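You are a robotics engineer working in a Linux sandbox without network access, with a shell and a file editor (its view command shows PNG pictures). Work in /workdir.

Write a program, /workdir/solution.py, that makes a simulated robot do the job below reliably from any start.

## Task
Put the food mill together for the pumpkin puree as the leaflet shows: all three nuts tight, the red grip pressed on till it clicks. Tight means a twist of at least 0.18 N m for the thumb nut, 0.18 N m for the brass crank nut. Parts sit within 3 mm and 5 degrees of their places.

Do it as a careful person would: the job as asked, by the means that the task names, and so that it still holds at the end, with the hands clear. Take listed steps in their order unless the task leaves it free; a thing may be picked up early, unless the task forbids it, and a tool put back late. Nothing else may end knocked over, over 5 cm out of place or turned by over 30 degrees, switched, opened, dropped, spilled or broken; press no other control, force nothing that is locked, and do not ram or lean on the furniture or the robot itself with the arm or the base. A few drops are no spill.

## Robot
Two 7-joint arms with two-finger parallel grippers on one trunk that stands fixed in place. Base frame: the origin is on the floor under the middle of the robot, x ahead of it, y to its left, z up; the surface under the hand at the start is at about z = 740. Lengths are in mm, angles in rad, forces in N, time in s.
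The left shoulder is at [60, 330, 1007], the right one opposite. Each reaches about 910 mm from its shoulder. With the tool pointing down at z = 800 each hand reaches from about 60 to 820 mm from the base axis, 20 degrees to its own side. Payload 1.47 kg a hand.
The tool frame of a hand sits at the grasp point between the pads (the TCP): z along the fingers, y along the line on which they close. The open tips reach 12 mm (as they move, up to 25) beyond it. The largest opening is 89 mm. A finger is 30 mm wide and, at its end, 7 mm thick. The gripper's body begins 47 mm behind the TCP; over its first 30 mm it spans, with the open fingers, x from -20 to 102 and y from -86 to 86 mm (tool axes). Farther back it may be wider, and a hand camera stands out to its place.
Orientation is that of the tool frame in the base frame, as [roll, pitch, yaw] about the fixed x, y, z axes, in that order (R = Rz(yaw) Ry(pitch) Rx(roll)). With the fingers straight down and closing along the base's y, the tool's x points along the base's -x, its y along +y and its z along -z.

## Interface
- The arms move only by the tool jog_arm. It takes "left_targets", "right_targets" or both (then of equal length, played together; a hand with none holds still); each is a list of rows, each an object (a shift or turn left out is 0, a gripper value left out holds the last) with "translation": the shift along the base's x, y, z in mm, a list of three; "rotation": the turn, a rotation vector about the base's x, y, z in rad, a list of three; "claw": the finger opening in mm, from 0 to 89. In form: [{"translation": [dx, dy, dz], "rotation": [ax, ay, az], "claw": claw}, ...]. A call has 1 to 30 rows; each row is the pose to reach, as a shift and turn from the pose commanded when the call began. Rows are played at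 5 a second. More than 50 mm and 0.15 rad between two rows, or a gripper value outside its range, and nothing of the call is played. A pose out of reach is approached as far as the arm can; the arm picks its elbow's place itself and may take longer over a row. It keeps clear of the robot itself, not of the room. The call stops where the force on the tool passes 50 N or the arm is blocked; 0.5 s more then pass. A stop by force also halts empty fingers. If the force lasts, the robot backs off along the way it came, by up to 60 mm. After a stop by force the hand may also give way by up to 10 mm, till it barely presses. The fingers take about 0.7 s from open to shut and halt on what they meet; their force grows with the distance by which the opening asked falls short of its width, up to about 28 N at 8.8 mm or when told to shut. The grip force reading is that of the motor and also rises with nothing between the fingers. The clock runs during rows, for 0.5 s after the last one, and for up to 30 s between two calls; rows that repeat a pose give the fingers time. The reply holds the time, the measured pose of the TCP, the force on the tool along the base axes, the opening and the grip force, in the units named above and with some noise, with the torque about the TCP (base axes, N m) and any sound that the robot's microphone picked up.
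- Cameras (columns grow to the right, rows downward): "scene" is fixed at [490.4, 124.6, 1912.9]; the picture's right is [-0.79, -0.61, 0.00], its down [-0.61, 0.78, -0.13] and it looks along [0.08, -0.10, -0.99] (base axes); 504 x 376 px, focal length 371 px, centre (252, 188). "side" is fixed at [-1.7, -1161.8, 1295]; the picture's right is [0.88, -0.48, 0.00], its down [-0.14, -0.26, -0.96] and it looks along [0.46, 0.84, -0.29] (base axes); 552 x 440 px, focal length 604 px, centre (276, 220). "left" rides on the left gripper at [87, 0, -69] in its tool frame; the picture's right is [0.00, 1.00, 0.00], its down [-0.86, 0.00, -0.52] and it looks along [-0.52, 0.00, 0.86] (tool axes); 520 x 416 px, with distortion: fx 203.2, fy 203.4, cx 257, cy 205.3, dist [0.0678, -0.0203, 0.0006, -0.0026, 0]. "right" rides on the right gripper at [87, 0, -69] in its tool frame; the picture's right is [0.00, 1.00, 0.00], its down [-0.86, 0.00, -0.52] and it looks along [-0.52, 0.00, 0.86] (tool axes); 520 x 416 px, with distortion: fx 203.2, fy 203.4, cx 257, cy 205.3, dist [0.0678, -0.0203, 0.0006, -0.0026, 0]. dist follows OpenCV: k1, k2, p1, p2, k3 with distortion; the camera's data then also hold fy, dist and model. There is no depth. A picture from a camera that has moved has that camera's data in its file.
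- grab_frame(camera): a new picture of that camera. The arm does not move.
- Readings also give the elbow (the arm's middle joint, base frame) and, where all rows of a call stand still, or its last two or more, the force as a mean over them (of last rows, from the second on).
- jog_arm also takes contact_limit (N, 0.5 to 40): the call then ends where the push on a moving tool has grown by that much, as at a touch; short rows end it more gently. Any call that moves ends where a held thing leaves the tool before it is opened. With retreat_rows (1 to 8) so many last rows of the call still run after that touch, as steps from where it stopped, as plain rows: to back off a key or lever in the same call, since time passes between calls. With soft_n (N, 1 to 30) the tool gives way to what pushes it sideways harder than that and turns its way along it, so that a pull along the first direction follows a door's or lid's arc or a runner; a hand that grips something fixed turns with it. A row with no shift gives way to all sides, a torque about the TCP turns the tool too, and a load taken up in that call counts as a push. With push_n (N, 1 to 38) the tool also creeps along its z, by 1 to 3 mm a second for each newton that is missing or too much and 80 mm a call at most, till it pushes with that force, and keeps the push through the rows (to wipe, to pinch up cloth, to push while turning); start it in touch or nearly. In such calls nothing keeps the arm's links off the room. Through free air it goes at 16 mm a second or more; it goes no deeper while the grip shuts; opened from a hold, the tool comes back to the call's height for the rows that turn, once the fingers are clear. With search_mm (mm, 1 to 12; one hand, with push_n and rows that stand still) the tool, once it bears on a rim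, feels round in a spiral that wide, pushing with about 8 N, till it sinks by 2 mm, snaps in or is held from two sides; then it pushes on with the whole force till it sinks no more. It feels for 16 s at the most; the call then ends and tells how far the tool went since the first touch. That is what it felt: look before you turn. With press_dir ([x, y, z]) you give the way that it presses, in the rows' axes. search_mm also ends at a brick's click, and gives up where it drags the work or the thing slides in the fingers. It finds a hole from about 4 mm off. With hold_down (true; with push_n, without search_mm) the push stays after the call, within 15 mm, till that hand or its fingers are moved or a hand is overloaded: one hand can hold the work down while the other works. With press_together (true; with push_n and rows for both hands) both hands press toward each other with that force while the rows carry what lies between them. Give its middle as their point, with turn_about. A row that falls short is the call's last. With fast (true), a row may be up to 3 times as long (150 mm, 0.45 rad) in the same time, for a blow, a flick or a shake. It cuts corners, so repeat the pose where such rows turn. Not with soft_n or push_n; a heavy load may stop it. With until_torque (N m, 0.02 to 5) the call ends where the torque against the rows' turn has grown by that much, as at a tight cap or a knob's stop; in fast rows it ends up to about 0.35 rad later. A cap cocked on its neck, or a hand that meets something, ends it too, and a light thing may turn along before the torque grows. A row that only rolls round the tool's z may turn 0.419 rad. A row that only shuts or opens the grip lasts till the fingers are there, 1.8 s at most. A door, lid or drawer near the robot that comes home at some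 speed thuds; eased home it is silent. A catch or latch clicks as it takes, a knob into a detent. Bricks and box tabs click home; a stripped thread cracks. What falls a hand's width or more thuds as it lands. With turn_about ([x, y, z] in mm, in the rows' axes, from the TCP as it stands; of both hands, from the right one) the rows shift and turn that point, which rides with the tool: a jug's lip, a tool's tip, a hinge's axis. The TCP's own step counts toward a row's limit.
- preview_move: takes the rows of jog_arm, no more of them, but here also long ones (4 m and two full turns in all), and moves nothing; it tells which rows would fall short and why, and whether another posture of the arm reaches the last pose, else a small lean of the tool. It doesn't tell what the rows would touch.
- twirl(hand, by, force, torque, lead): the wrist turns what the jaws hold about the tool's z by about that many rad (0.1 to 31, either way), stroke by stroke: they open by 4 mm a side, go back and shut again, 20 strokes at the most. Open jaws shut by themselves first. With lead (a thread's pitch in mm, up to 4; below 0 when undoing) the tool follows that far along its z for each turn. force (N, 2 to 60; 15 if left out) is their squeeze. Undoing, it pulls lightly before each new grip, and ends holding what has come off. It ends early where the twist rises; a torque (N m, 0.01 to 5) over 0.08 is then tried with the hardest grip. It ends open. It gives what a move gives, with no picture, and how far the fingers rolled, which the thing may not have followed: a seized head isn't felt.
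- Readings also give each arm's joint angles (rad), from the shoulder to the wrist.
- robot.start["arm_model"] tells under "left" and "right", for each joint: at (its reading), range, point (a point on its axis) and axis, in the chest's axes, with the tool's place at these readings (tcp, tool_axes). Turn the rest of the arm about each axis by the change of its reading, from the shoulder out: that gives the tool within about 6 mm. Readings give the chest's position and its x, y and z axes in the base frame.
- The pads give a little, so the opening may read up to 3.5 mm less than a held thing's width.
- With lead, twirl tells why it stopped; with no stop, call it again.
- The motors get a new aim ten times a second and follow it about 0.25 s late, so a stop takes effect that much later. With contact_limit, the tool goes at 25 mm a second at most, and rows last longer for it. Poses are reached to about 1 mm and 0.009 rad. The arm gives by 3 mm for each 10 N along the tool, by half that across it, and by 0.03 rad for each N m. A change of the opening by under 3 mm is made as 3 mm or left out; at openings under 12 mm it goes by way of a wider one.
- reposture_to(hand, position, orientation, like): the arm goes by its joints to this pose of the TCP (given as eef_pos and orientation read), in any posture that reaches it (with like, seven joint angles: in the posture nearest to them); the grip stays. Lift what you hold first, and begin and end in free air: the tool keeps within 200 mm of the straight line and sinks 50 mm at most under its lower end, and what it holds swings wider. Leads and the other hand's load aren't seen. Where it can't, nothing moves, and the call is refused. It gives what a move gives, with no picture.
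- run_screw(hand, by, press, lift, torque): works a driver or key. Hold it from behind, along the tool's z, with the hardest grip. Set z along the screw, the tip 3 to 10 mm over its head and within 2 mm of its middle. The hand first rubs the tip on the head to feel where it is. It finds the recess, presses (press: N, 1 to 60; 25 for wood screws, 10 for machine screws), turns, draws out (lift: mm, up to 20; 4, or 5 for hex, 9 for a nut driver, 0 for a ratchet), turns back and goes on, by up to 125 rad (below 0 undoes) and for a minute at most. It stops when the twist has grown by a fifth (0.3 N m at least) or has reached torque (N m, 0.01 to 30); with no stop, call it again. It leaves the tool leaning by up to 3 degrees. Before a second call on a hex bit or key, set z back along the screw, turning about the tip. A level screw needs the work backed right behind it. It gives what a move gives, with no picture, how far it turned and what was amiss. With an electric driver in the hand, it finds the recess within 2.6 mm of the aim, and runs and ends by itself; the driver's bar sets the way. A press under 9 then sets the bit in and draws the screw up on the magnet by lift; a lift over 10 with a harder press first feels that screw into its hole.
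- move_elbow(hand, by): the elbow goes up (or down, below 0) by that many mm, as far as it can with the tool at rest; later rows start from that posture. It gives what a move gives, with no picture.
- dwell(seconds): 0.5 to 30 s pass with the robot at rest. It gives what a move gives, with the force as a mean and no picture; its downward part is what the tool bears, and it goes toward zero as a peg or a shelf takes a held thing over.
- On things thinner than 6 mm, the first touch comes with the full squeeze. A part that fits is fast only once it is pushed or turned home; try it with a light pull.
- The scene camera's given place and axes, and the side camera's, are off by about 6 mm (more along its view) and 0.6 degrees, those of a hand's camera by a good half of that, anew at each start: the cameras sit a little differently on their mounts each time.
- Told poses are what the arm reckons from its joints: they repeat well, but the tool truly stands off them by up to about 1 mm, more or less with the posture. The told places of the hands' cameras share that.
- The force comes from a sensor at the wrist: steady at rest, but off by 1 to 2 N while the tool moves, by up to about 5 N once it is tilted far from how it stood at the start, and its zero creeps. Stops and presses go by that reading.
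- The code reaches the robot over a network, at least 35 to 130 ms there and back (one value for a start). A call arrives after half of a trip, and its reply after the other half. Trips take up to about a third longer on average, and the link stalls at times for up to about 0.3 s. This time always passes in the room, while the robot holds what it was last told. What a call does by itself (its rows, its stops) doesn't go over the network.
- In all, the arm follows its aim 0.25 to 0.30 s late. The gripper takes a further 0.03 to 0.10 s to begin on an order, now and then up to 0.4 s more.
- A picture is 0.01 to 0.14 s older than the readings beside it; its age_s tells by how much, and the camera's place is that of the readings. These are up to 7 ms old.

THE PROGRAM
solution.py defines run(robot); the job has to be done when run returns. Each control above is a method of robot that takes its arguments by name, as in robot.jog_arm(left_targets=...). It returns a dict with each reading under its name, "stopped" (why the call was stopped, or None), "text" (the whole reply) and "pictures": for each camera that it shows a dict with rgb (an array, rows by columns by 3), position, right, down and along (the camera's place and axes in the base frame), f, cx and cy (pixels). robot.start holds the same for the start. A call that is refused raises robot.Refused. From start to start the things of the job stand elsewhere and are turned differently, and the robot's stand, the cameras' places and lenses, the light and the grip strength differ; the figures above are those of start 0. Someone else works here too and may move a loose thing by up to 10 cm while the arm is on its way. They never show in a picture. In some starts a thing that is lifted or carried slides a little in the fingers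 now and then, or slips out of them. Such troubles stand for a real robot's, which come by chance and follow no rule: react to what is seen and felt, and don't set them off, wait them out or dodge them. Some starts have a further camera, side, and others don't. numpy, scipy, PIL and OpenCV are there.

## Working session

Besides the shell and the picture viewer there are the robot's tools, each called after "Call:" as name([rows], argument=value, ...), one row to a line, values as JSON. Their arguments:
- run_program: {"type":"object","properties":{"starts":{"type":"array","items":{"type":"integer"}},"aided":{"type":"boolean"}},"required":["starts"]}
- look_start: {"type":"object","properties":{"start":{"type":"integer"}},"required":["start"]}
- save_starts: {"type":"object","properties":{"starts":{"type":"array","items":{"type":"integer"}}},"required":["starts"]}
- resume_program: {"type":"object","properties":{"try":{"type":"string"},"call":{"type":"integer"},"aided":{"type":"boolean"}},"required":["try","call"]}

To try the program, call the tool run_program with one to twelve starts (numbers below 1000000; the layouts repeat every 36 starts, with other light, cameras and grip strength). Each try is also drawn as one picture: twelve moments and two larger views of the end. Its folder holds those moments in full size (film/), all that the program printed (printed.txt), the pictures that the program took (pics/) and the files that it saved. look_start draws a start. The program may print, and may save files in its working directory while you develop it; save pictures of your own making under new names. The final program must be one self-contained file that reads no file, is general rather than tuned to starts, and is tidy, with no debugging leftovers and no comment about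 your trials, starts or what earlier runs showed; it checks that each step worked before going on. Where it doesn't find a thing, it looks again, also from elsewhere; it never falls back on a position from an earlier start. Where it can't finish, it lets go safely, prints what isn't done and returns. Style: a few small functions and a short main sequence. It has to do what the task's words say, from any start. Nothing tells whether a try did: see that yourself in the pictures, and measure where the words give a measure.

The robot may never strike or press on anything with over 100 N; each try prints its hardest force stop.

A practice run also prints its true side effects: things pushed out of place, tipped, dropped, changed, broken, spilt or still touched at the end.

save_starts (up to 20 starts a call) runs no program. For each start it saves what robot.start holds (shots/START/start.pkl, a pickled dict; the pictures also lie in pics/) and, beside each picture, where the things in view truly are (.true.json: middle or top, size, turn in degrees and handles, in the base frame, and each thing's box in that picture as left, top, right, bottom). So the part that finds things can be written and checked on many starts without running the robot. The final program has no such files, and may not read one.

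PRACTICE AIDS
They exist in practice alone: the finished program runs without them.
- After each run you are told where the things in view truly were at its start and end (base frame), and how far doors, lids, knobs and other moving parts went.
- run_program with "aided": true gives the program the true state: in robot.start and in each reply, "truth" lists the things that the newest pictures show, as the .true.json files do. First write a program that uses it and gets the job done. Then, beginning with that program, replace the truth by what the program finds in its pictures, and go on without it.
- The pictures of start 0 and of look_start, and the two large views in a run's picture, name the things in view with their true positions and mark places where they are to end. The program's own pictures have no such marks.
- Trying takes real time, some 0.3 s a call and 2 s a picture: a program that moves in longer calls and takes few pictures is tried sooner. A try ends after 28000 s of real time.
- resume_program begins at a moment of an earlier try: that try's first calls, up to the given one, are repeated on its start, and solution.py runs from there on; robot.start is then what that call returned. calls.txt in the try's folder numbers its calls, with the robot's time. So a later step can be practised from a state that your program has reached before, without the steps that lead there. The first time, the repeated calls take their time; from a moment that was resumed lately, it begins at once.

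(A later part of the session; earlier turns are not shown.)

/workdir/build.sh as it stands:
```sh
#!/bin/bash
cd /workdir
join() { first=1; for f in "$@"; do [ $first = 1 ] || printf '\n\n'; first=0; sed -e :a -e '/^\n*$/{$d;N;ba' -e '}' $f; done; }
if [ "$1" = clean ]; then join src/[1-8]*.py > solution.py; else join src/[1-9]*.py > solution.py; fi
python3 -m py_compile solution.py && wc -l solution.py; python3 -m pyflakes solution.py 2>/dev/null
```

```bash
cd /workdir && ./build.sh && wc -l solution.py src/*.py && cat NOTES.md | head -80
```

```text
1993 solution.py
```

```bash
cd /workdir && cat src/10_geometry.py src/20_shapes.py
```

```text
"""Assembles the food mill with both arms, guided by the hand cameras and the wrist forces.

Lengths are in mm and angles in rad. A pose is a 4 x 4 matrix. A part's origin lies at its
bottom, with z along its bore; the bowl's x runs along its studs, away from its handle.
"""
import re
from contextlib import suppress
from dataclasses import dataclass
from functools import lru_cache
from itertools import product

import cv2
import numpy as np
from numpy import arctan2, cos, hypot, pi, radians, sin
from numpy.linalg import inv, norm
from scipy.optimize import least_squares
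from scipy.spatial.transform import Rotation

TABLE = 740.0
UP = np.array([0.0, 0.0, 1.0])
DOWN = np.diag([1.0, -1.0, -1.0, 1.0])


class Failed(Exception):
    """A step could not be done."""


# ---------------------------------------------------------------- geometry

def shift(x=0.0, y=0.0, z=0.0):
    pose = np.eye(4)
    pose[:3, 3] = x, y, z
    return pose


def turn(x=0.0, y=0.0, z=0.0):
    pose = np.eye(4)
    pose[:3, :3] = cv2.Rodrigues(np.array([x, y, z], float))[0]
    return pose


def about(point, motion):
    """The motion, or each of a stack, made about this point instead of the origin."""
    return shift(*point) @ motion @ shift(*-np.array(point))


def rotation_vector(pose):
    return Rotation.from_matrix(pose[:3, :3]).as_rotvec()


def apply(pose, points):
    """Moves points by a pose, or by each of a stack of poses."""
    origin = pose[:3, 3] if pose.ndim == 2 else pose[:, None, :3, 3]
    return np.asarray(points) @ pose[..., :3, :3].swapaxes(-1, -2) + origin


def unit(vectors):
    return vectors / (norm(vectors, axis=-1, keepdims=True) + 1e-9)


def heading(vector):
    return arctan2(vector[..., 1], vector[..., 0])


def wrap(angle):
    return (angle + pi) % (2 * pi) - pi


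def around(count):
    return np.arange(count) * 2 * pi / count


def spread(low, high, step):
    return np.linspace(low, high, 2 + int(abs(high - low) / step))


def tilt(pose):
    return np.arccos(np.clip(pose[..., 2, 2], -1, 1))


def twist(pose):
    """The heading of its x once it is set upright by the shortest way."""
    x, z = pose[..., :3, 0], pose[..., :3, 2]
    return heading(x - z * x[..., 2:] / (1 + z[..., 2:] + 1e-9))


# ---------------------------------------------------------------- shapes

def line(*corners):
    """Points along a polyline, each with its direction: rows of six numbers."""
    rows = []
    for a, b in zip(np.array(corners, float), np.array(corners[1:], float)):
        count = int(np.clip(norm(b - a) / 2.5, 1, 12 + norm(b - a) / 12))
        steps = (np.arange(count)[:, None] + 0.5) / count
        rows.append(np.hstack([a + steps * (b - a), np.tile(unit(b - a), (count, 1))]))
    return np.vstack(rows)


def moved(pose, edges):
    return np.hstack([apply(pose, edges[:, :3]), edges[:, 3:] @ pose[:3, :3].T])


class Round:
    """A body of revolution about z (or a hole of that form), with sharp edges at the given rims."""

    def __init__(self, z, r, at=np.eye(4), hole=False, rims=(0, -1)):
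        self.z, self.r = np.array(z, float), np.broadcast_to(r, len(z))
        self.at, self.back, self.hole = at, inv(at), hole
        self.rims = np.zeros((0, 6))
        for z, r in zip(self.z[list(rims)], self.r[list(rims)]):
            a = around(int(12 * np.sqrt(r / 2.5)))
            self.rims = np.r_[self.rims, np.c_[r * cos(a), r * sin(a), z + 0 * a, -sin(a), cos(a), 0 * a]]

    def edges(self, eye):
        rows, eye = [self.rims], apply(self.back, eye)
        for i in range(0 if self.hole else len(self.z) - 1):
            z, r = self.z[i:i + 2], self.r[i:i + 2]
            graze = (r[0] + (r[1] - r[0]) / (z[1] - z[0]) * (eye[2] - z[0])) / (hypot(*eye[:2]) + 1e-9)
            if abs(graze) < 1:
                sides = heading(eye) + np.arccos(graze) * np.array([-1, 1])
                rows += [line(*np.c_[r * cos(a), r * sin(a), z]) for a in sides]
        return moved(self.at, np.vstack(rows))

    def skin(self, step):
        rings = [(z, np.interp(z, self.z, self.r)) for z in spread(self.z[0], self.z[-1], step)]
        rings += [(self.z[-1], r) for r in np.arange(0, self.r[-1], step) if self.r[-1] < 70]
        return apply(self.at, [(r * cos(a), r * sin(a), z) for z, r in rings for a in spread(0, 2 * pi, step / (r + 2))])

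    def contains(self, points, margin):
        x, y, z = apply(self.back, points).T
        return ((z > self.z[0] - margin) & (z < self.z[-1] + margin)
                & (x * x + y * y < (np.interp(z, self.z, self.r) + margin) ** 2))


class Block:
    """A box (or a hole of that form)."""

    def __init__(self, x, y, z, at=np.eye(4), hole=False):
        self.low, self.high = np.sort([x, y, z]).T
        self.at, self.back, self.hole = at, inv(at), hole
        self.corners = apply(at, list(product(x, y, z)))
        self.rims = np.vstack([line(self.corners[i], self.corners[i + step])
                               for step in (1, 2, 4) for i in range(8) if not i & step])

    def edges(self, eye):
        return self.rims

    def skin(self, step):
        points = np.array(list(product(*(spread(*ends, step) for ends in zip(self.low, self.high)))))
        return apply(self.at, points[((points == self.low) | (points == self.high)).any(1)])

    def contains(self, points, margin):
        points = apply(self.back, points)
        x, y, z = np.moveaxis(np.maximum(self.low - points, points - self.high), -1, 0)
        return np.maximum(np.maximum(x, y), z) < margin


class Wire:
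    """The edge of a thin sheet."""
    hole = False

    def __init__(self, *corners):
        self.rims = line(*corners)

    def edges(self, eye):
        return self.rims

    def skin(self, step):
        return self.rims[:, :3]

    def contains(self, points, margin):
        return np.zeros(len(points), bool)


def bore(z, r, x=0):
    return Round(z, r, shift(x), hole=True)


@dataclass(eq=False)
class Thing:
    name: str
    shape: list
    middle: tuple           # a point on its axis, about where its bulk is
    paint: str = None       # a colour that tells it from the rest
    yaws: tuple = (0,)      # the turns about its z that are told apart in a search
    rests: tuple = (0,)     # how far from upright it may have been put down, in degrees
    spills: tuple = ()      # and how far it may land after a fall
    pose: np.ndarray = None
    mounted: bool = False
    done: bool = False      # mounted, and fastened if it has to be
    fallen: bool = False    # it may have had a fall
    riders = ()             # the mounted parts that move with it

    def __post_init__(self):
        self.points = np.vstack([piece.skin(4) for piece in self.shape if not piece.hole])
        self.radius = norm(self.points - self.middle, axis=1).max()
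        self.box = Block(*np.c_[self.points.min(0), self.points.max(0)])

    @property
    def place(self):
        return apply(self.pose, self.middle)

    @property
    def tips(self):
        return self.rests + self.spills * self.fallen

    def overturned(self, pose):
        return tilt(pose) > radians(max(self.rests) + 45)

    def hides(self, points, eye):
        """Which points it hides from eye, all in its own frame."""
        start = np.maximum(norm(points - self.middle, axis=1) - self.radius, 0)
        steps = start[:, None] + np.r_[0.8, 1.3, 2, 3, 4.5, np.arange(6, min(2 * self.radius, 240), 3)]
        rays = points[:, None] + unit(eye - points)[:, None] * steps[..., None]
        hit = self.box.contains(rays, 0)
        rays, inside = rays[hit], np.zeros(hit.sum(), bool)
        for piece in self.shape:
            inside = inside & ~piece.contains(rays, 0.2) if piece.hole else inside | piece.contains(rays, -0.2)
        hit[hit] = inside
        return hit.any(1)

    def outline(self, pose, eye):
        """The edges that show from eye when it is at pose, in its own frame."""
        eye = apply(inv(pose), eye)
        edges = np.vstack([piece.edges(eye) for piece in self.shape])
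        return edges[~self.hides(edges[:, :3], eye)]


class Carrier(Thing):
    """The bowl or the crank. Its riders hide some of its edges; the bar and the grip add their own."""

    @property
    def riders(self):
        return [part for part in (PARTS if self is BOWL else [GRIP]) if part.mounted]

    def outline(self, pose, eye):
        edges, fixed = super().outline(pose, eye), BAR if self is BOWL else GRIP
        if fixed.mounted:
            at = inv(self.pose) @ fixed.pose
            edges = np.vstack([edges, moved(at, fixed.outline(pose @ at, eye))])
        for part in self.riders:
            back = inv(part.pose) @ self.pose
            edges = edges[~part.hides(apply(back, edges[:, :3]), apply(back @ inv(pose), eye))]
        return edges


def nut(name, paint):
    return Thing(name, [Round((0, 5), 6, rims=(0,)), Round((5, 14, 15), (12.6, 12.6, 8), rims=(0, 1)), bore((0, 15), 3.15)],
                 (0, 0, 9), paint, rests=(0, 45, 90), spills=(180,))


HANDLE = turn(z=radians(145)) @ shift(z=99) @ turn(y=pi / 2)
STUD, PIN, CLIMB = 106, 66, 7.2
BLADE = [(55 * cos(a), 55 * sin(a), 1.6 + CLIMB * a) for a in np.linspace(0, radians(206), 40)]
BOWL = Carrier('bowl', [
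    Round((29, 109.2), (65, 95.8), rims=(1,)), bore((33, 109.2), (62, 91.5)),
    Round((28, 33), 52.5, hole=True, rims=(1,)),
    Round((92, 115), 3.5, HANDLE, rims=()), Round((115, 200), 10.5, HANDLE),
    *[Block((91 * s, 118.7 * s), (-15, 15), (110, 113)) for s in (-1, 1)],
    *[Round((113, 131.5), 2.5, shift(STUD * s), rims=(1,)) for s in (-1, 1)],
    *[Round((0, 9), 6, turn(z=a) @ shift(96), rims=(1,)) for a in around(3) - pi / 2],
    *[Round((0, 50), 3.5, turn(z=a) @ shift(97, 0, 7) @ turn(y=-0.5), rims=()) for a in around(3) - pi / 2],
], (0, 0, 80), yaws=around(72))
DISC = Thing('sieve disc', [Round((0, 3.3), 60.5, rims=()), Round((3.3, 21), 9, rims=()),
                            Wire(*[(55.2 * cos(a), 55.2 * sin(a), 3.4) for a in spread(0, 2 * pi, 0.08)])], (0, 0, 5), 'dotted')
PADDLE = Thing('paddle', [
    Round((0, 29.7), 13.3, rims=(1,)), Round((29.7, 87.5), 5.8), Block((-3.7, 3.7), (-3.7, 3.7), (87.5, 97.8)),
    Round((97.8, 108), 3, rims=(1,)), Wire(BLADE[0] * np.array([0.25, 0.25, 1]), *BLADE, BLADE[-1] * np.array([0.25, 0.25, 1])),
], (0, 0, 25), yaws=around(12), rests=(0, 15), spills=(97, 120))
SLEEVE = Thing('sleeve', [Round((0, 47), 11), bore((0, 47), 6.2)], (0, 0, 23.5), 'white', rests=(0, 90))
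BAR = Thing('cross bar', [Block((-119, 119), (-14, 14), (0, 6)), bore((0, 6), 6.3),
                          bore((0, 6), 3.5, -STUD), bore((0, 6), 3.5, STUD)], (0, 0, 3), yaws=around(72) / 2)
CRANK = Carrier('crank', [Block((-12.5, 78.5), (-12, 12), (0, 10)), Round((10, 25), 4, shift(PIN)),
                          Block((-3.85, 3.85), (-3.85, 3.85), (0, 10), hole=True)],
                (33, 0, 5), 'black', around(48), spills=(90,))
GRIP = Thing('red grip', [Round((0, 14, 26, 33, 39.9), (10, 11.4, 13.7, 14, 11)), bore((0, 20), 4)],
             (0, 0, 24), 'red', rests=(0, 83), spills=(180,))
THUMB_NUTS = nut('first thumb nut', 'black'), nut('second thumb nut', 'black')
BRASS_NUT = nut('brass nut', 'brass')
LEAFLETS = [Thing('leaflet', [Block((0, 3), (-210, 210), (0, 306), turn(y=radians(30)))], (0, 0, 0),
                  yaws=radians(np.arange(-12, 13, 1.5))) for _ in range(2)]
PARTS = DISC, PADDLE, BAR, CRANK, GRIP, BRASS_NUT, *THUMB_NUTS, SLEEVE
THINGS = BOWL, *LEAFLETS, *PARTS


def fingertip(gap):
    """How far the fingers reach beyond the tool's origin."""
    return 55 * cos(np.arcsin((gap - 18.4) / 110)) - 30.2


@lru_cache
def hand_shape(gap):
    """Boxes round the two fingers, then round their links, the body, the camera and the wrist."""
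    tip, half = fingertip(gap), gap / 2
    return [*[Block((-15, 15), (s * half, s * (half + 8)), (tip - 25, tip)) for s in (-1, 1)],
            *[Block((-15, 15), (s * half, s * (half + 16)), (tip - 60, tip - 25)) for s in (-1, 1)],
            *[Block((-18, 18), (s * half, s * (half + 40)), (tip - 90, tip - 55)) for s in (-1, 1)],
            Block((-20, 20), (-55, 55), (-77, -47)), Block((20, 104), (-18, 18), (-140, -47)),
            Block((-40, 40), (-55, 55), (-150, -77)), Block((-60, 45), (-42, 42), (-290, -100))]
```

```bash
cd /workdir && cat src/30_vision.py src/35_search.py
```

```text
# ---------------------------------------------------------------- pictures

class View:
    """A picture from a hand camera."""

    def __init__(self, picture, arm):
        self.lens, self.arm, self.tool = picture, arm, arm.pose
        self.told = shift(*picture['position'])
        self.told[:3, :3] = Rotation.from_matrix(np.c_[picture['right'], picture['down'], picture['along']]).as_matrix()
        self.image = cv2.GaussianBlur(picture['rgb'].astype(np.float32), (0, 0), 0.7)
        self.clear = np.zeros(self.image.shape[:2], np.uint8)
        self.clear[3:int(0.82 * len(self.clear)), 3:-3] = 1
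        for block in hand_shape(arm.gap)[:6]:
            corners = self.project(apply(self.tool, block.corners)).astype(np.int32)
            cv2.fillConvexPoly(self.clear, cv2.convexHull(corners), 0)
        self.clear = cv2.erode(self.clear, np.ones((5, 5)))
        self.paints = paints(self.image, self.clear)
        self.dots = cv2.GaussianBlur(np.dstack([20 * self.paints['dotted']] * 3), (0, 0), 1)

    @property
    def camera(self):
        return self.told @ self.arm.camera_error

    @property
    def eye(self):
        return self.camera[:3, 3]

    def project(self, points):
        x, y, z = np.moveaxis(apply(inv(self.camera), points), -1, 0)
        x, y = x / np.maximum(z, 1), y / np.maximum(z, 1)
        k1, k2, p1, p2 = self.lens.get('dist', (0, 0, 0, 0))[:4]
        r = np.minimum(x * x + y * y, 3)
        radial = 1 + k1 * r + k2 * r * r
        u = x * radial + 2 * p1 * x * y + p2 * (r + 2 * x * x)
        v = y * radial + 2 * p2 * x * y + p1 * (r + 2 * y * y)
        return np.stack([u * self.lens['f'] + self.lens['cx'],
                         v * self.lens.get('fy', self.lens['f']) + self.lens['cy']], -1)

    def blank(self, mask, thing):
        """Clears the pixels of mask that the thing covers."""
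        for piece in thing.shape:
            points = apply(thing.pose, piece.edges(apply(inv(thing.pose), self.eye))[:, :3])
            points = points[unit(points - self.eye) @ self.camera[:3, 2] > 0.4]
            if len(points):
                cv2.fillConvexPoly(mask, cv2.convexHull(self.project(points).round().astype(np.int32)), 0)

    def sees(self, points, others):
        """Which points lie in the picture, behind neither the fingers nor other things."""
        seen = sample(self.clear, self.project(points)[None], cv2.INTER_NEAREST)[0] > 0
        for thing in others:
            toward = thing.place - self.eye
            near = seen & (norm(np.cross(unit(points - self.eye), toward), axis=1) < thing.radius)
            if near.any():
                back = inv(thing.pose)
                seen[near] = ~thing.hides(apply(back, points[near]), apply(back, self.eye))
        return seen


def sample(image, pixels, method=cv2.INTER_LINEAR):
    return cv2.remap(image, pixels.astype(np.float32), None, method)


def ramp(value, low, high):
    return np.clip((value - low) / (high - low), 0, 1)


def dotted(image, clear):
    """Where small dark spots lie close together."""
    light = cv2.GaussianBlur(np.log(image.mean(2) + 15), (0, 0), 0.8)
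    xx, xy, yy = (cv2.Sobel(light, -1, *order) for order in ((2, 0), (1, 1), (0, 2)))
    spots = ramp((xx + yy) / 2 - hypot((xx - yy) / 2, xy), 0.07, 0.12) * clear
    return cv2.morphologyEx(spots, cv2.MORPH_CLOSE, cv2.getStructuringElement(cv2.MORPH_ELLIPSE, (19, 19)))


def paints(image, clear):
    """How black, white, red, brass and dotted each pixel looks, from 0 to 1."""
    white = np.median(image[clear > 0], axis=0)
    r, g, b = np.moveaxis(image * white.mean() / white + 4, -1, 0)
    light = np.maximum(r, g)
    ground = cv2.morphologyEx(cv2.medianBlur(light, 5), cv2.MORPH_CLOSE, np.ones((45, 45)))
    shade = cv2.morphologyEx(cv2.medianBlur(np.minimum(light, 255).astype(np.uint8), 15), cv2.MORPH_OPEN, np.ones((35, 35)))
    grey = ramp(r / b, 1.7, 1.3)
    return {'black': ramp(light / ground, 0.65, 0.45) * grey,
            'white': ramp(light / np.maximum(shade, 1.08 * white.mean()), 1.1, 1.3) * grey,
            'red': ramp(r / g, 1.7, 2.3),
            'brass': ramp(g / b, 1.9, 2.6),
            'dotted': dotted(image, clear)}


def edge_field(image, faint):
    """The edges as complex numbers: at twice the angle of their run, and of size a half where they are so faint."""
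    level = cv2.blur(image.mean(2), (5, 5)) + 15
    square = ((np.gradient(image, axis=0) + 1j * np.gradient(image, axis=1)) ** 2).sum(2) / level ** 2
    return -square / (abs(square) + faint ** 2)


def edge_offsets(view, thing, edges, reach):
    """For each model edge point: its pixel, its normal, and the offset and quality of the edge seen there."""
    pixels = view.project(edges[:, :3])
    along = unit(view.project(edges[:, :3] + 0.1 * edges[:, 3:]) - pixels)
    normal = along[:, ::-1] * (-1, 1)
    steps = np.arange(-reach - 1, reach + 1.1, 0.5)
    across = pixels[:, None] + normal[:, None] * steps[:, None]
    image = view.dots if thing.paint == 'dotted' else view.image
    left, mid, right = (sample(image, across + side * along[:, None], cv2.INTER_CUBIC) for side in (-1, 0, 1))
    profile = (left + mid + right) / 3
    level = profile.mean((1, 2))[:, None] + 15
    slope = norm(profile[:, 2:] - profile[:, :-2], axis=2) / level
    skew = norm(right - left, axis=2)[:, 1:-1] / 2 / level
    quality = np.clip((slope ** 2 - 2 * skew ** 2) / (slope ** 2 + 0.06 ** 2), 0, 1)[:, 1:-1]
    peaks = (slope[:, 1:-1] >= slope[:, :-2]) & (slope[:, 1:-1] > slope[:, 2:])
    merit = peaks * quality * slope[:, 1:-1] ** 0.3 * np.exp(-(steps[2:-2] / reach) ** 2)
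    rows, best = np.arange(len(edges)), merit.argmax(1)
    a, b, c = (slope[rows, best + k] for k in range(3))
    offset = steps[best + 2] + 0.25 * np.clip((a - c) / np.minimum(a - 2 * b + c, -1e-6), -1, 1)
    return pixels, normal, offset, (peaks * quality)[rows, best]


def shown_edges(thing, pose, view, others):
    edges = thing.outline(pose, view.eye)
    return edges[view.sees(apply(pose, edges[:, :3]), others)]


def match(thing, pose, views, others=()):
    """The share of the thing's edges, at this pose, that the views bear out; and how many points that rests on."""
    found = [np.zeros(0)]
    for view in views:
        edges = shown_edges(thing, pose, view, others)
        if len(edges):
            _, _, offset, quality = edge_offsets(view, thing, moved(pose, edges), 2)
            found.append(quality * np.exp(-(offset / 1.1) ** 2))
    found = np.concatenate(found)
    return found.sum() / (len(found) + 10), len(found)


def fit(thing, pose, views, others=(), slack=(20, 20, 20, 1, 1, 1), axes=np.eye(3),
        reaches=(5, 4, 3, 2, 2, 1.5), calibrate=None):
    """Moves a pose till the thing's edges lie on those in the views.

    slack is how far it may shift along and turn about the axes. The camera of the arm
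    named by calibrate is corrected along with it.
    """
    stiffness = np.diag(1 / np.r_[slack, [4, 4, 4, 0.01, 0.01, 0.01] if calibrate else []] ** 2)
    total = np.zeros(len(stiffness))
    for step, reach in enumerate(reaches):
        if step % 2 == 0:
            shown = [shown_edges(thing, pose, view, others) for view in views]
        middle = apply(pose, thing.middle)
        matrix, pull = stiffness.copy(), -stiffness @ total
        for view, edges in zip(views, shown):
            if len(edges) == 0:
                continue
            edges = moved(pose, edges)
            points = edges[:, :3]
            pixels, normal, offset, quality = edge_offsets(view, thing, edges, reach)
            weight = quality * np.maximum(1 - (offset / reach) ** 2, 0) ** 2
            slope = ((view.project(points + 0.01 * np.eye(3)[:, None]) - pixels) * normal).sum(2).T * 100
            columns = [slope @ axes, np.cross(points - middle, slope) @ axes]
            if calibrate:
                own = -view.camera[:3, :3] * (view.arm is calibrate)
                columns += [slope @ own, np.cross(points - view.eye, slope) @ own]
            jacobian = np.hstack(columns)
            matrix += jacobian.T @ (jacobian * weight[:, None])
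            pull += jacobian.T @ (weight * offset)
        change = np.linalg.solve(matrix, pull)
        total += change
        pose = shift(*axes @ change[:3]) @ about(middle, turn(*axes @ change[3:6])) @ pose
        if calibrate:
            calibrate.camera_error = calibrate.camera_error @ shift(*change[6:9]) @ turn(*change[9:])
    return pose




def best_fit(thing, starts, views, others, slack):
    """The best match that a fit from any of these poses comes to, and its pose."""
    poses = [fit(thing, start, views, others, slack) for start in starts]
    return max(((match(thing, pose, views, others)[0], pose) for pose in poses), key=lambda found: found[0])


def likeliest(thing, pose, views, others, changes, count):
    """Of the poses that these changes make of pose, so many whose edges run best along those in the views."""
    total = np.zeros(len(changes))
    for view in views:
        edges = moved(pose, shown_edges(thing, pose, view, others))
        if len(edges):
            edges = edges[::len(edges) // 150 + 1]
            run = unit(view.project(edges[:, :3] + 0.1 * edges[:, 3:]) - view.project(edges[:, :3])) @ (1j, 1)
            field = edge_field(view.image, 0.04) * view.clear
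            field = cv2.GaussianBlur(np.dstack([field.real, field.imag]).astype(np.float32), (0, 0), 1)
            total += (sample(field, view.project(apply(changes, edges[:, :3]))) @ (1, -1j) @ run ** 2).real
    return changes[total.argsort()[::-1][:count]] @ pose
# ---------------------------------------------------------------- finding things

CELL, LAYER = 3.0, 6.0
TABLE_AREA = (230, -540), (980, 640)
LEAFLET_AREA = (680, -800), (960, 300)


class Sweep:
    """The views laid onto level planes, where they agree on the edges that lie at that height."""

    def __init__(self, views, area, others=()):
        self.views, self.layers = views, {}
        self.x, self.y = np.meshgrid(*(np.arange(low, high, CELL) for low, high in zip(*area)), indexing='ij')
        self.clear = [view.clear.copy() for view in views]
        for (view, clear), thing in product(zip(views, self.clear), others):
            view.blank(clear, thing)

    def layer(self, index):
        """Maps of the edges in each of eight directions (in percent), and of the paints, so many layers over the table."""
        if index not in self.layers:
            points = np.dstack([self.x, self.y, 0 * self.x + TABLE + index * LAYER])
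            edges, paint, total = 0, {}, 0.15
            for view, clear in zip(self.views, self.clear):
                pixels = view.project(points).astype(np.float32)
                weight = sample(clear, pixels, cv2.INTER_NEAREST) * (300 / norm(points - view.eye, axis=2)) ** 3
                edges = edges + weight * edge_field(sample(view.image, pixels), 0.12)
                paint = {k: paint.get(k, 0) + weight * sample(v, pixels) for k, v in view.paints.items()}
                total = total + weight
            edges = [np.pad((100 * edges / total * np.exp(-1j * a)).real.round().astype(np.int8), 80) for a in around(8)]
            self.layers[index] = edges, {k: np.float32(v / total) for k, v in paint.items()}
        return self.layers[index]

    def response(self, thing, pose):
        """How well the thing, at this pose about the origin, fits when moved over each cell."""
        edges = moved(pose, thing.outline(pose, (TABLE + 350) * UP))
        edges = edges[(abs(edges[:, 5]) < 0.9) & (edges[:, 2] < TABLE + 135)]
        edges = edges[::len(edges) // 100 + 1]
        rows, columns = self.x.shape
        total = np.zeros_like(self.x, np.int16)
        for x, y, z, dx, dy, _ in edges:
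            i, j = 80 + round(x / CELL), 80 + round(y / CELL)
            maps = self.layer(round((z - TABLE) / LAYER))[0]
            total += maps[round(arctan2(dy, dx) * 8 / pi) % 8][i:i + rows, j:j + columns]
        total = total / np.float32(100 * len(edges))
        if thing.paint:
            paint = self.layer(round((np.percentile(edges[:, 2], 70) - TABLE) / LAYER))[1][thing.paint]
            if thing.paint == 'dotted':
                return cv2.blur(paint, (33, 33))
            total = (total + 0.3) * np.minimum(2 * cv2.blur(paint, (5, 5)), 1)
        return total

    def clutter(self, points, floor):
        """For each set of points, how strongly the edges of things that rise over the floor show under it."""
        first = int((floor - TABLE) / LAYER + 1.4)
        strength = np.max([self.layer(first + k)[0] for k in range(3)], (0, 1)) / 100
        cells = (points[..., :2] - (self.x[0, 0], self.y[0, 0])) / CELL + 80.5
        i, j = np.moveaxis(np.clip(cells, 0, np.array(strength.shape) - 1).astype(int), -1, 0)
        return np.sqrt((strength[i, j] ** 4).mean(-1))

    def guesses(self, thing, tip, count, others, wrong):
        """The likeliest poses of the thing at this tip, at different places that other things leave free."""
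        rises = (0, 7, 14) if thing in PARTS else (0,)
        poses = [shift(z=rise) @ rest(thing, attitude) for attitude in attitudes(thing, [tip]) for rise in rises]
        best, which = np.zeros_like(self.x), np.zeros(self.x.shape, int)
        for index, pose in enumerate(poses):
            response = self.response(thing, pose)
            which[response > best] = index
            best = np.maximum(best, response)
        for x, y, _ in wrong:
            best[hypot(self.x - x, self.y - y) < 25] = 0
        while count and best.max() > 0.05:
            cell = np.unravel_index(best.argmax(), best.shape)
            best[hypot(self.x - self.x[cell], self.y - self.y[cell]) < 15] = 0
            pose = shift(self.x[cell], self.y[cell]) @ poses[which[cell]]
            if not taken(thing, pose, others):
                count -= 1
                yield pose


def taken(thing, pose, others):
    """Whether the thing at this pose would be where one of the others is."""
    middle = apply(pose, thing.middle)
    return any(norm(middle - other.place) < 300 if thing in LEAFLETS and other in LEAFLETS
               else any(piece.contains(apply(inv(other.pose), [middle]), 8)[0] for piece in other.shape)
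               for other in others)


def on_table(thing, pose):
    """The pose, raised as far as it takes to keep the thing out of the table."""
    return shift(z=max(TABLE - apply(pose, thing.points)[:, 2].min(), 0)) @ pose


def rest(thing, attitude):
    """The thing in this attitude on the table, with its middle over the origin."""
    return on_table(thing, attitude @ shift(*-np.array(thing.middle)))


def attitudes(thing, tips):
    for tip, yaw in product(radians(tips), thing.yaws):
        ways = around(int(max(1, np.sqrt(abs(sin(tip))) * (6 + thing.radius / 4 + 4 * abs(sin(tip))))))
        for toward in [yaw + pi / 2] if thing is CRANK else ways:
            yield turn(z=toward) @ turn(y=tip) @ turn(z=yaw - toward)


def best_views(thing, pose, views, others, count=4):
    """The views that show most of the thing, from nearest."""
    points = apply(pose, thing.points[::len(thing.points) // 40 + 1])
    worth = [view.sees(points, others).mean() ** 2 / norm(view.eye - points.mean(0)) for view in views]
    return [views[i] for i in np.argsort(worth)[::-1][:count] if worth[i] > 0.3 * max(worth)]


def paint_contrast(thing, pose, view):
    """How much more of the thing's paint shows within its outline than just round it."""
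    area = np.zeros_like(view.clear)
    cv2.fillConvexPoly(area, cv2.convexHull(view.project(apply(pose, thing.points)).round().astype(np.int32)), 1)
    ring = cv2.dilate(area, np.ones((11, 11))) - cv2.dilate(area, np.ones((5, 5)))
    within, outside = (cv2.mean(view.paints[thing.paint], mask * view.clear)[0] for mask in (area, ring))
    return within - 1.6 * outside


def score(thing, pose, views, others):
    """From 0 to 1, how sure the views make it that the thing lies at this pose."""
    lowest = apply(pose, thing.points)[:, 2].min() - TABLE
    if not views or not -9 < lowest < 25 or taken(thing, pose, others):
        return 0
    share = match(thing, pose, views, others)[0]
    if thing.paint:
        contrast = np.mean([paint_contrast(thing, pose, view) for view in views])
        share *= np.clip(contrast / {'white': 0.12, 'brass': 0.25}.get(thing.paint, 0.5), 0, 1)
    if thing is CRANK and tilt(pose) < 1:      # the bright top of its pin tells one end from the other
        top = apply(pose, [(PIN, 0, 25)])
        share *= 1 - 0.3 * np.mean([sample(view.paints['black'], view.project(top)[None]) for view in views])
    return share


def lookalikes(thing, pose):
    """Other poses at the same place that are easily taken for this one."""
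    if thing is CRANK:
        return [pose @ about(thing.middle, turn(z=yaw) @ turn(y=dip) @ turn(x=roll))
                for yaw, dip, roll in product((0, pi), (-0.25, 0, 0.25), around(4 if thing.fallen else 1))]
    if thing is PADDLE:
        return [pose @ shift(z=CLIMB * yaw) @ turn(z=yaw) for yaw in radians((-60, -40, -20, 20, 40, 60))]
    return [shift(*apply(pose, thing.middle)) @ attitude @ shift(*-np.array(thing.middle))
            for attitude in attitudes(thing, thing.tips) if thing.radius < 30]


def find(thing, sweep, others, count=6, slack=(20, 20, 6, 0.4, 0.4, 0.4), wrong=(), hints=()):
    """The best score that any pose of the thing gets in the sweep's views, and that pose."""
    def refine(pose):
        views = best_views(thing, pose, sweep.views, others)
        pose = fit(thing, pose, views, others, slack)
        return score(thing, pose, views, others), pose

    guesses = [pose for tip in thing.tips for pose in sweep.guesses(thing, tip, count, others, wrong)]
    best = max(map(refine, [*hints, *guesses]), key=lambda found: found[0], default=(0, None))
    if best[0] > 0.1:
        best = max([best, *map(refine, lookalikes(thing, best[1]))], key=lambda found: found[0])
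    return best
```

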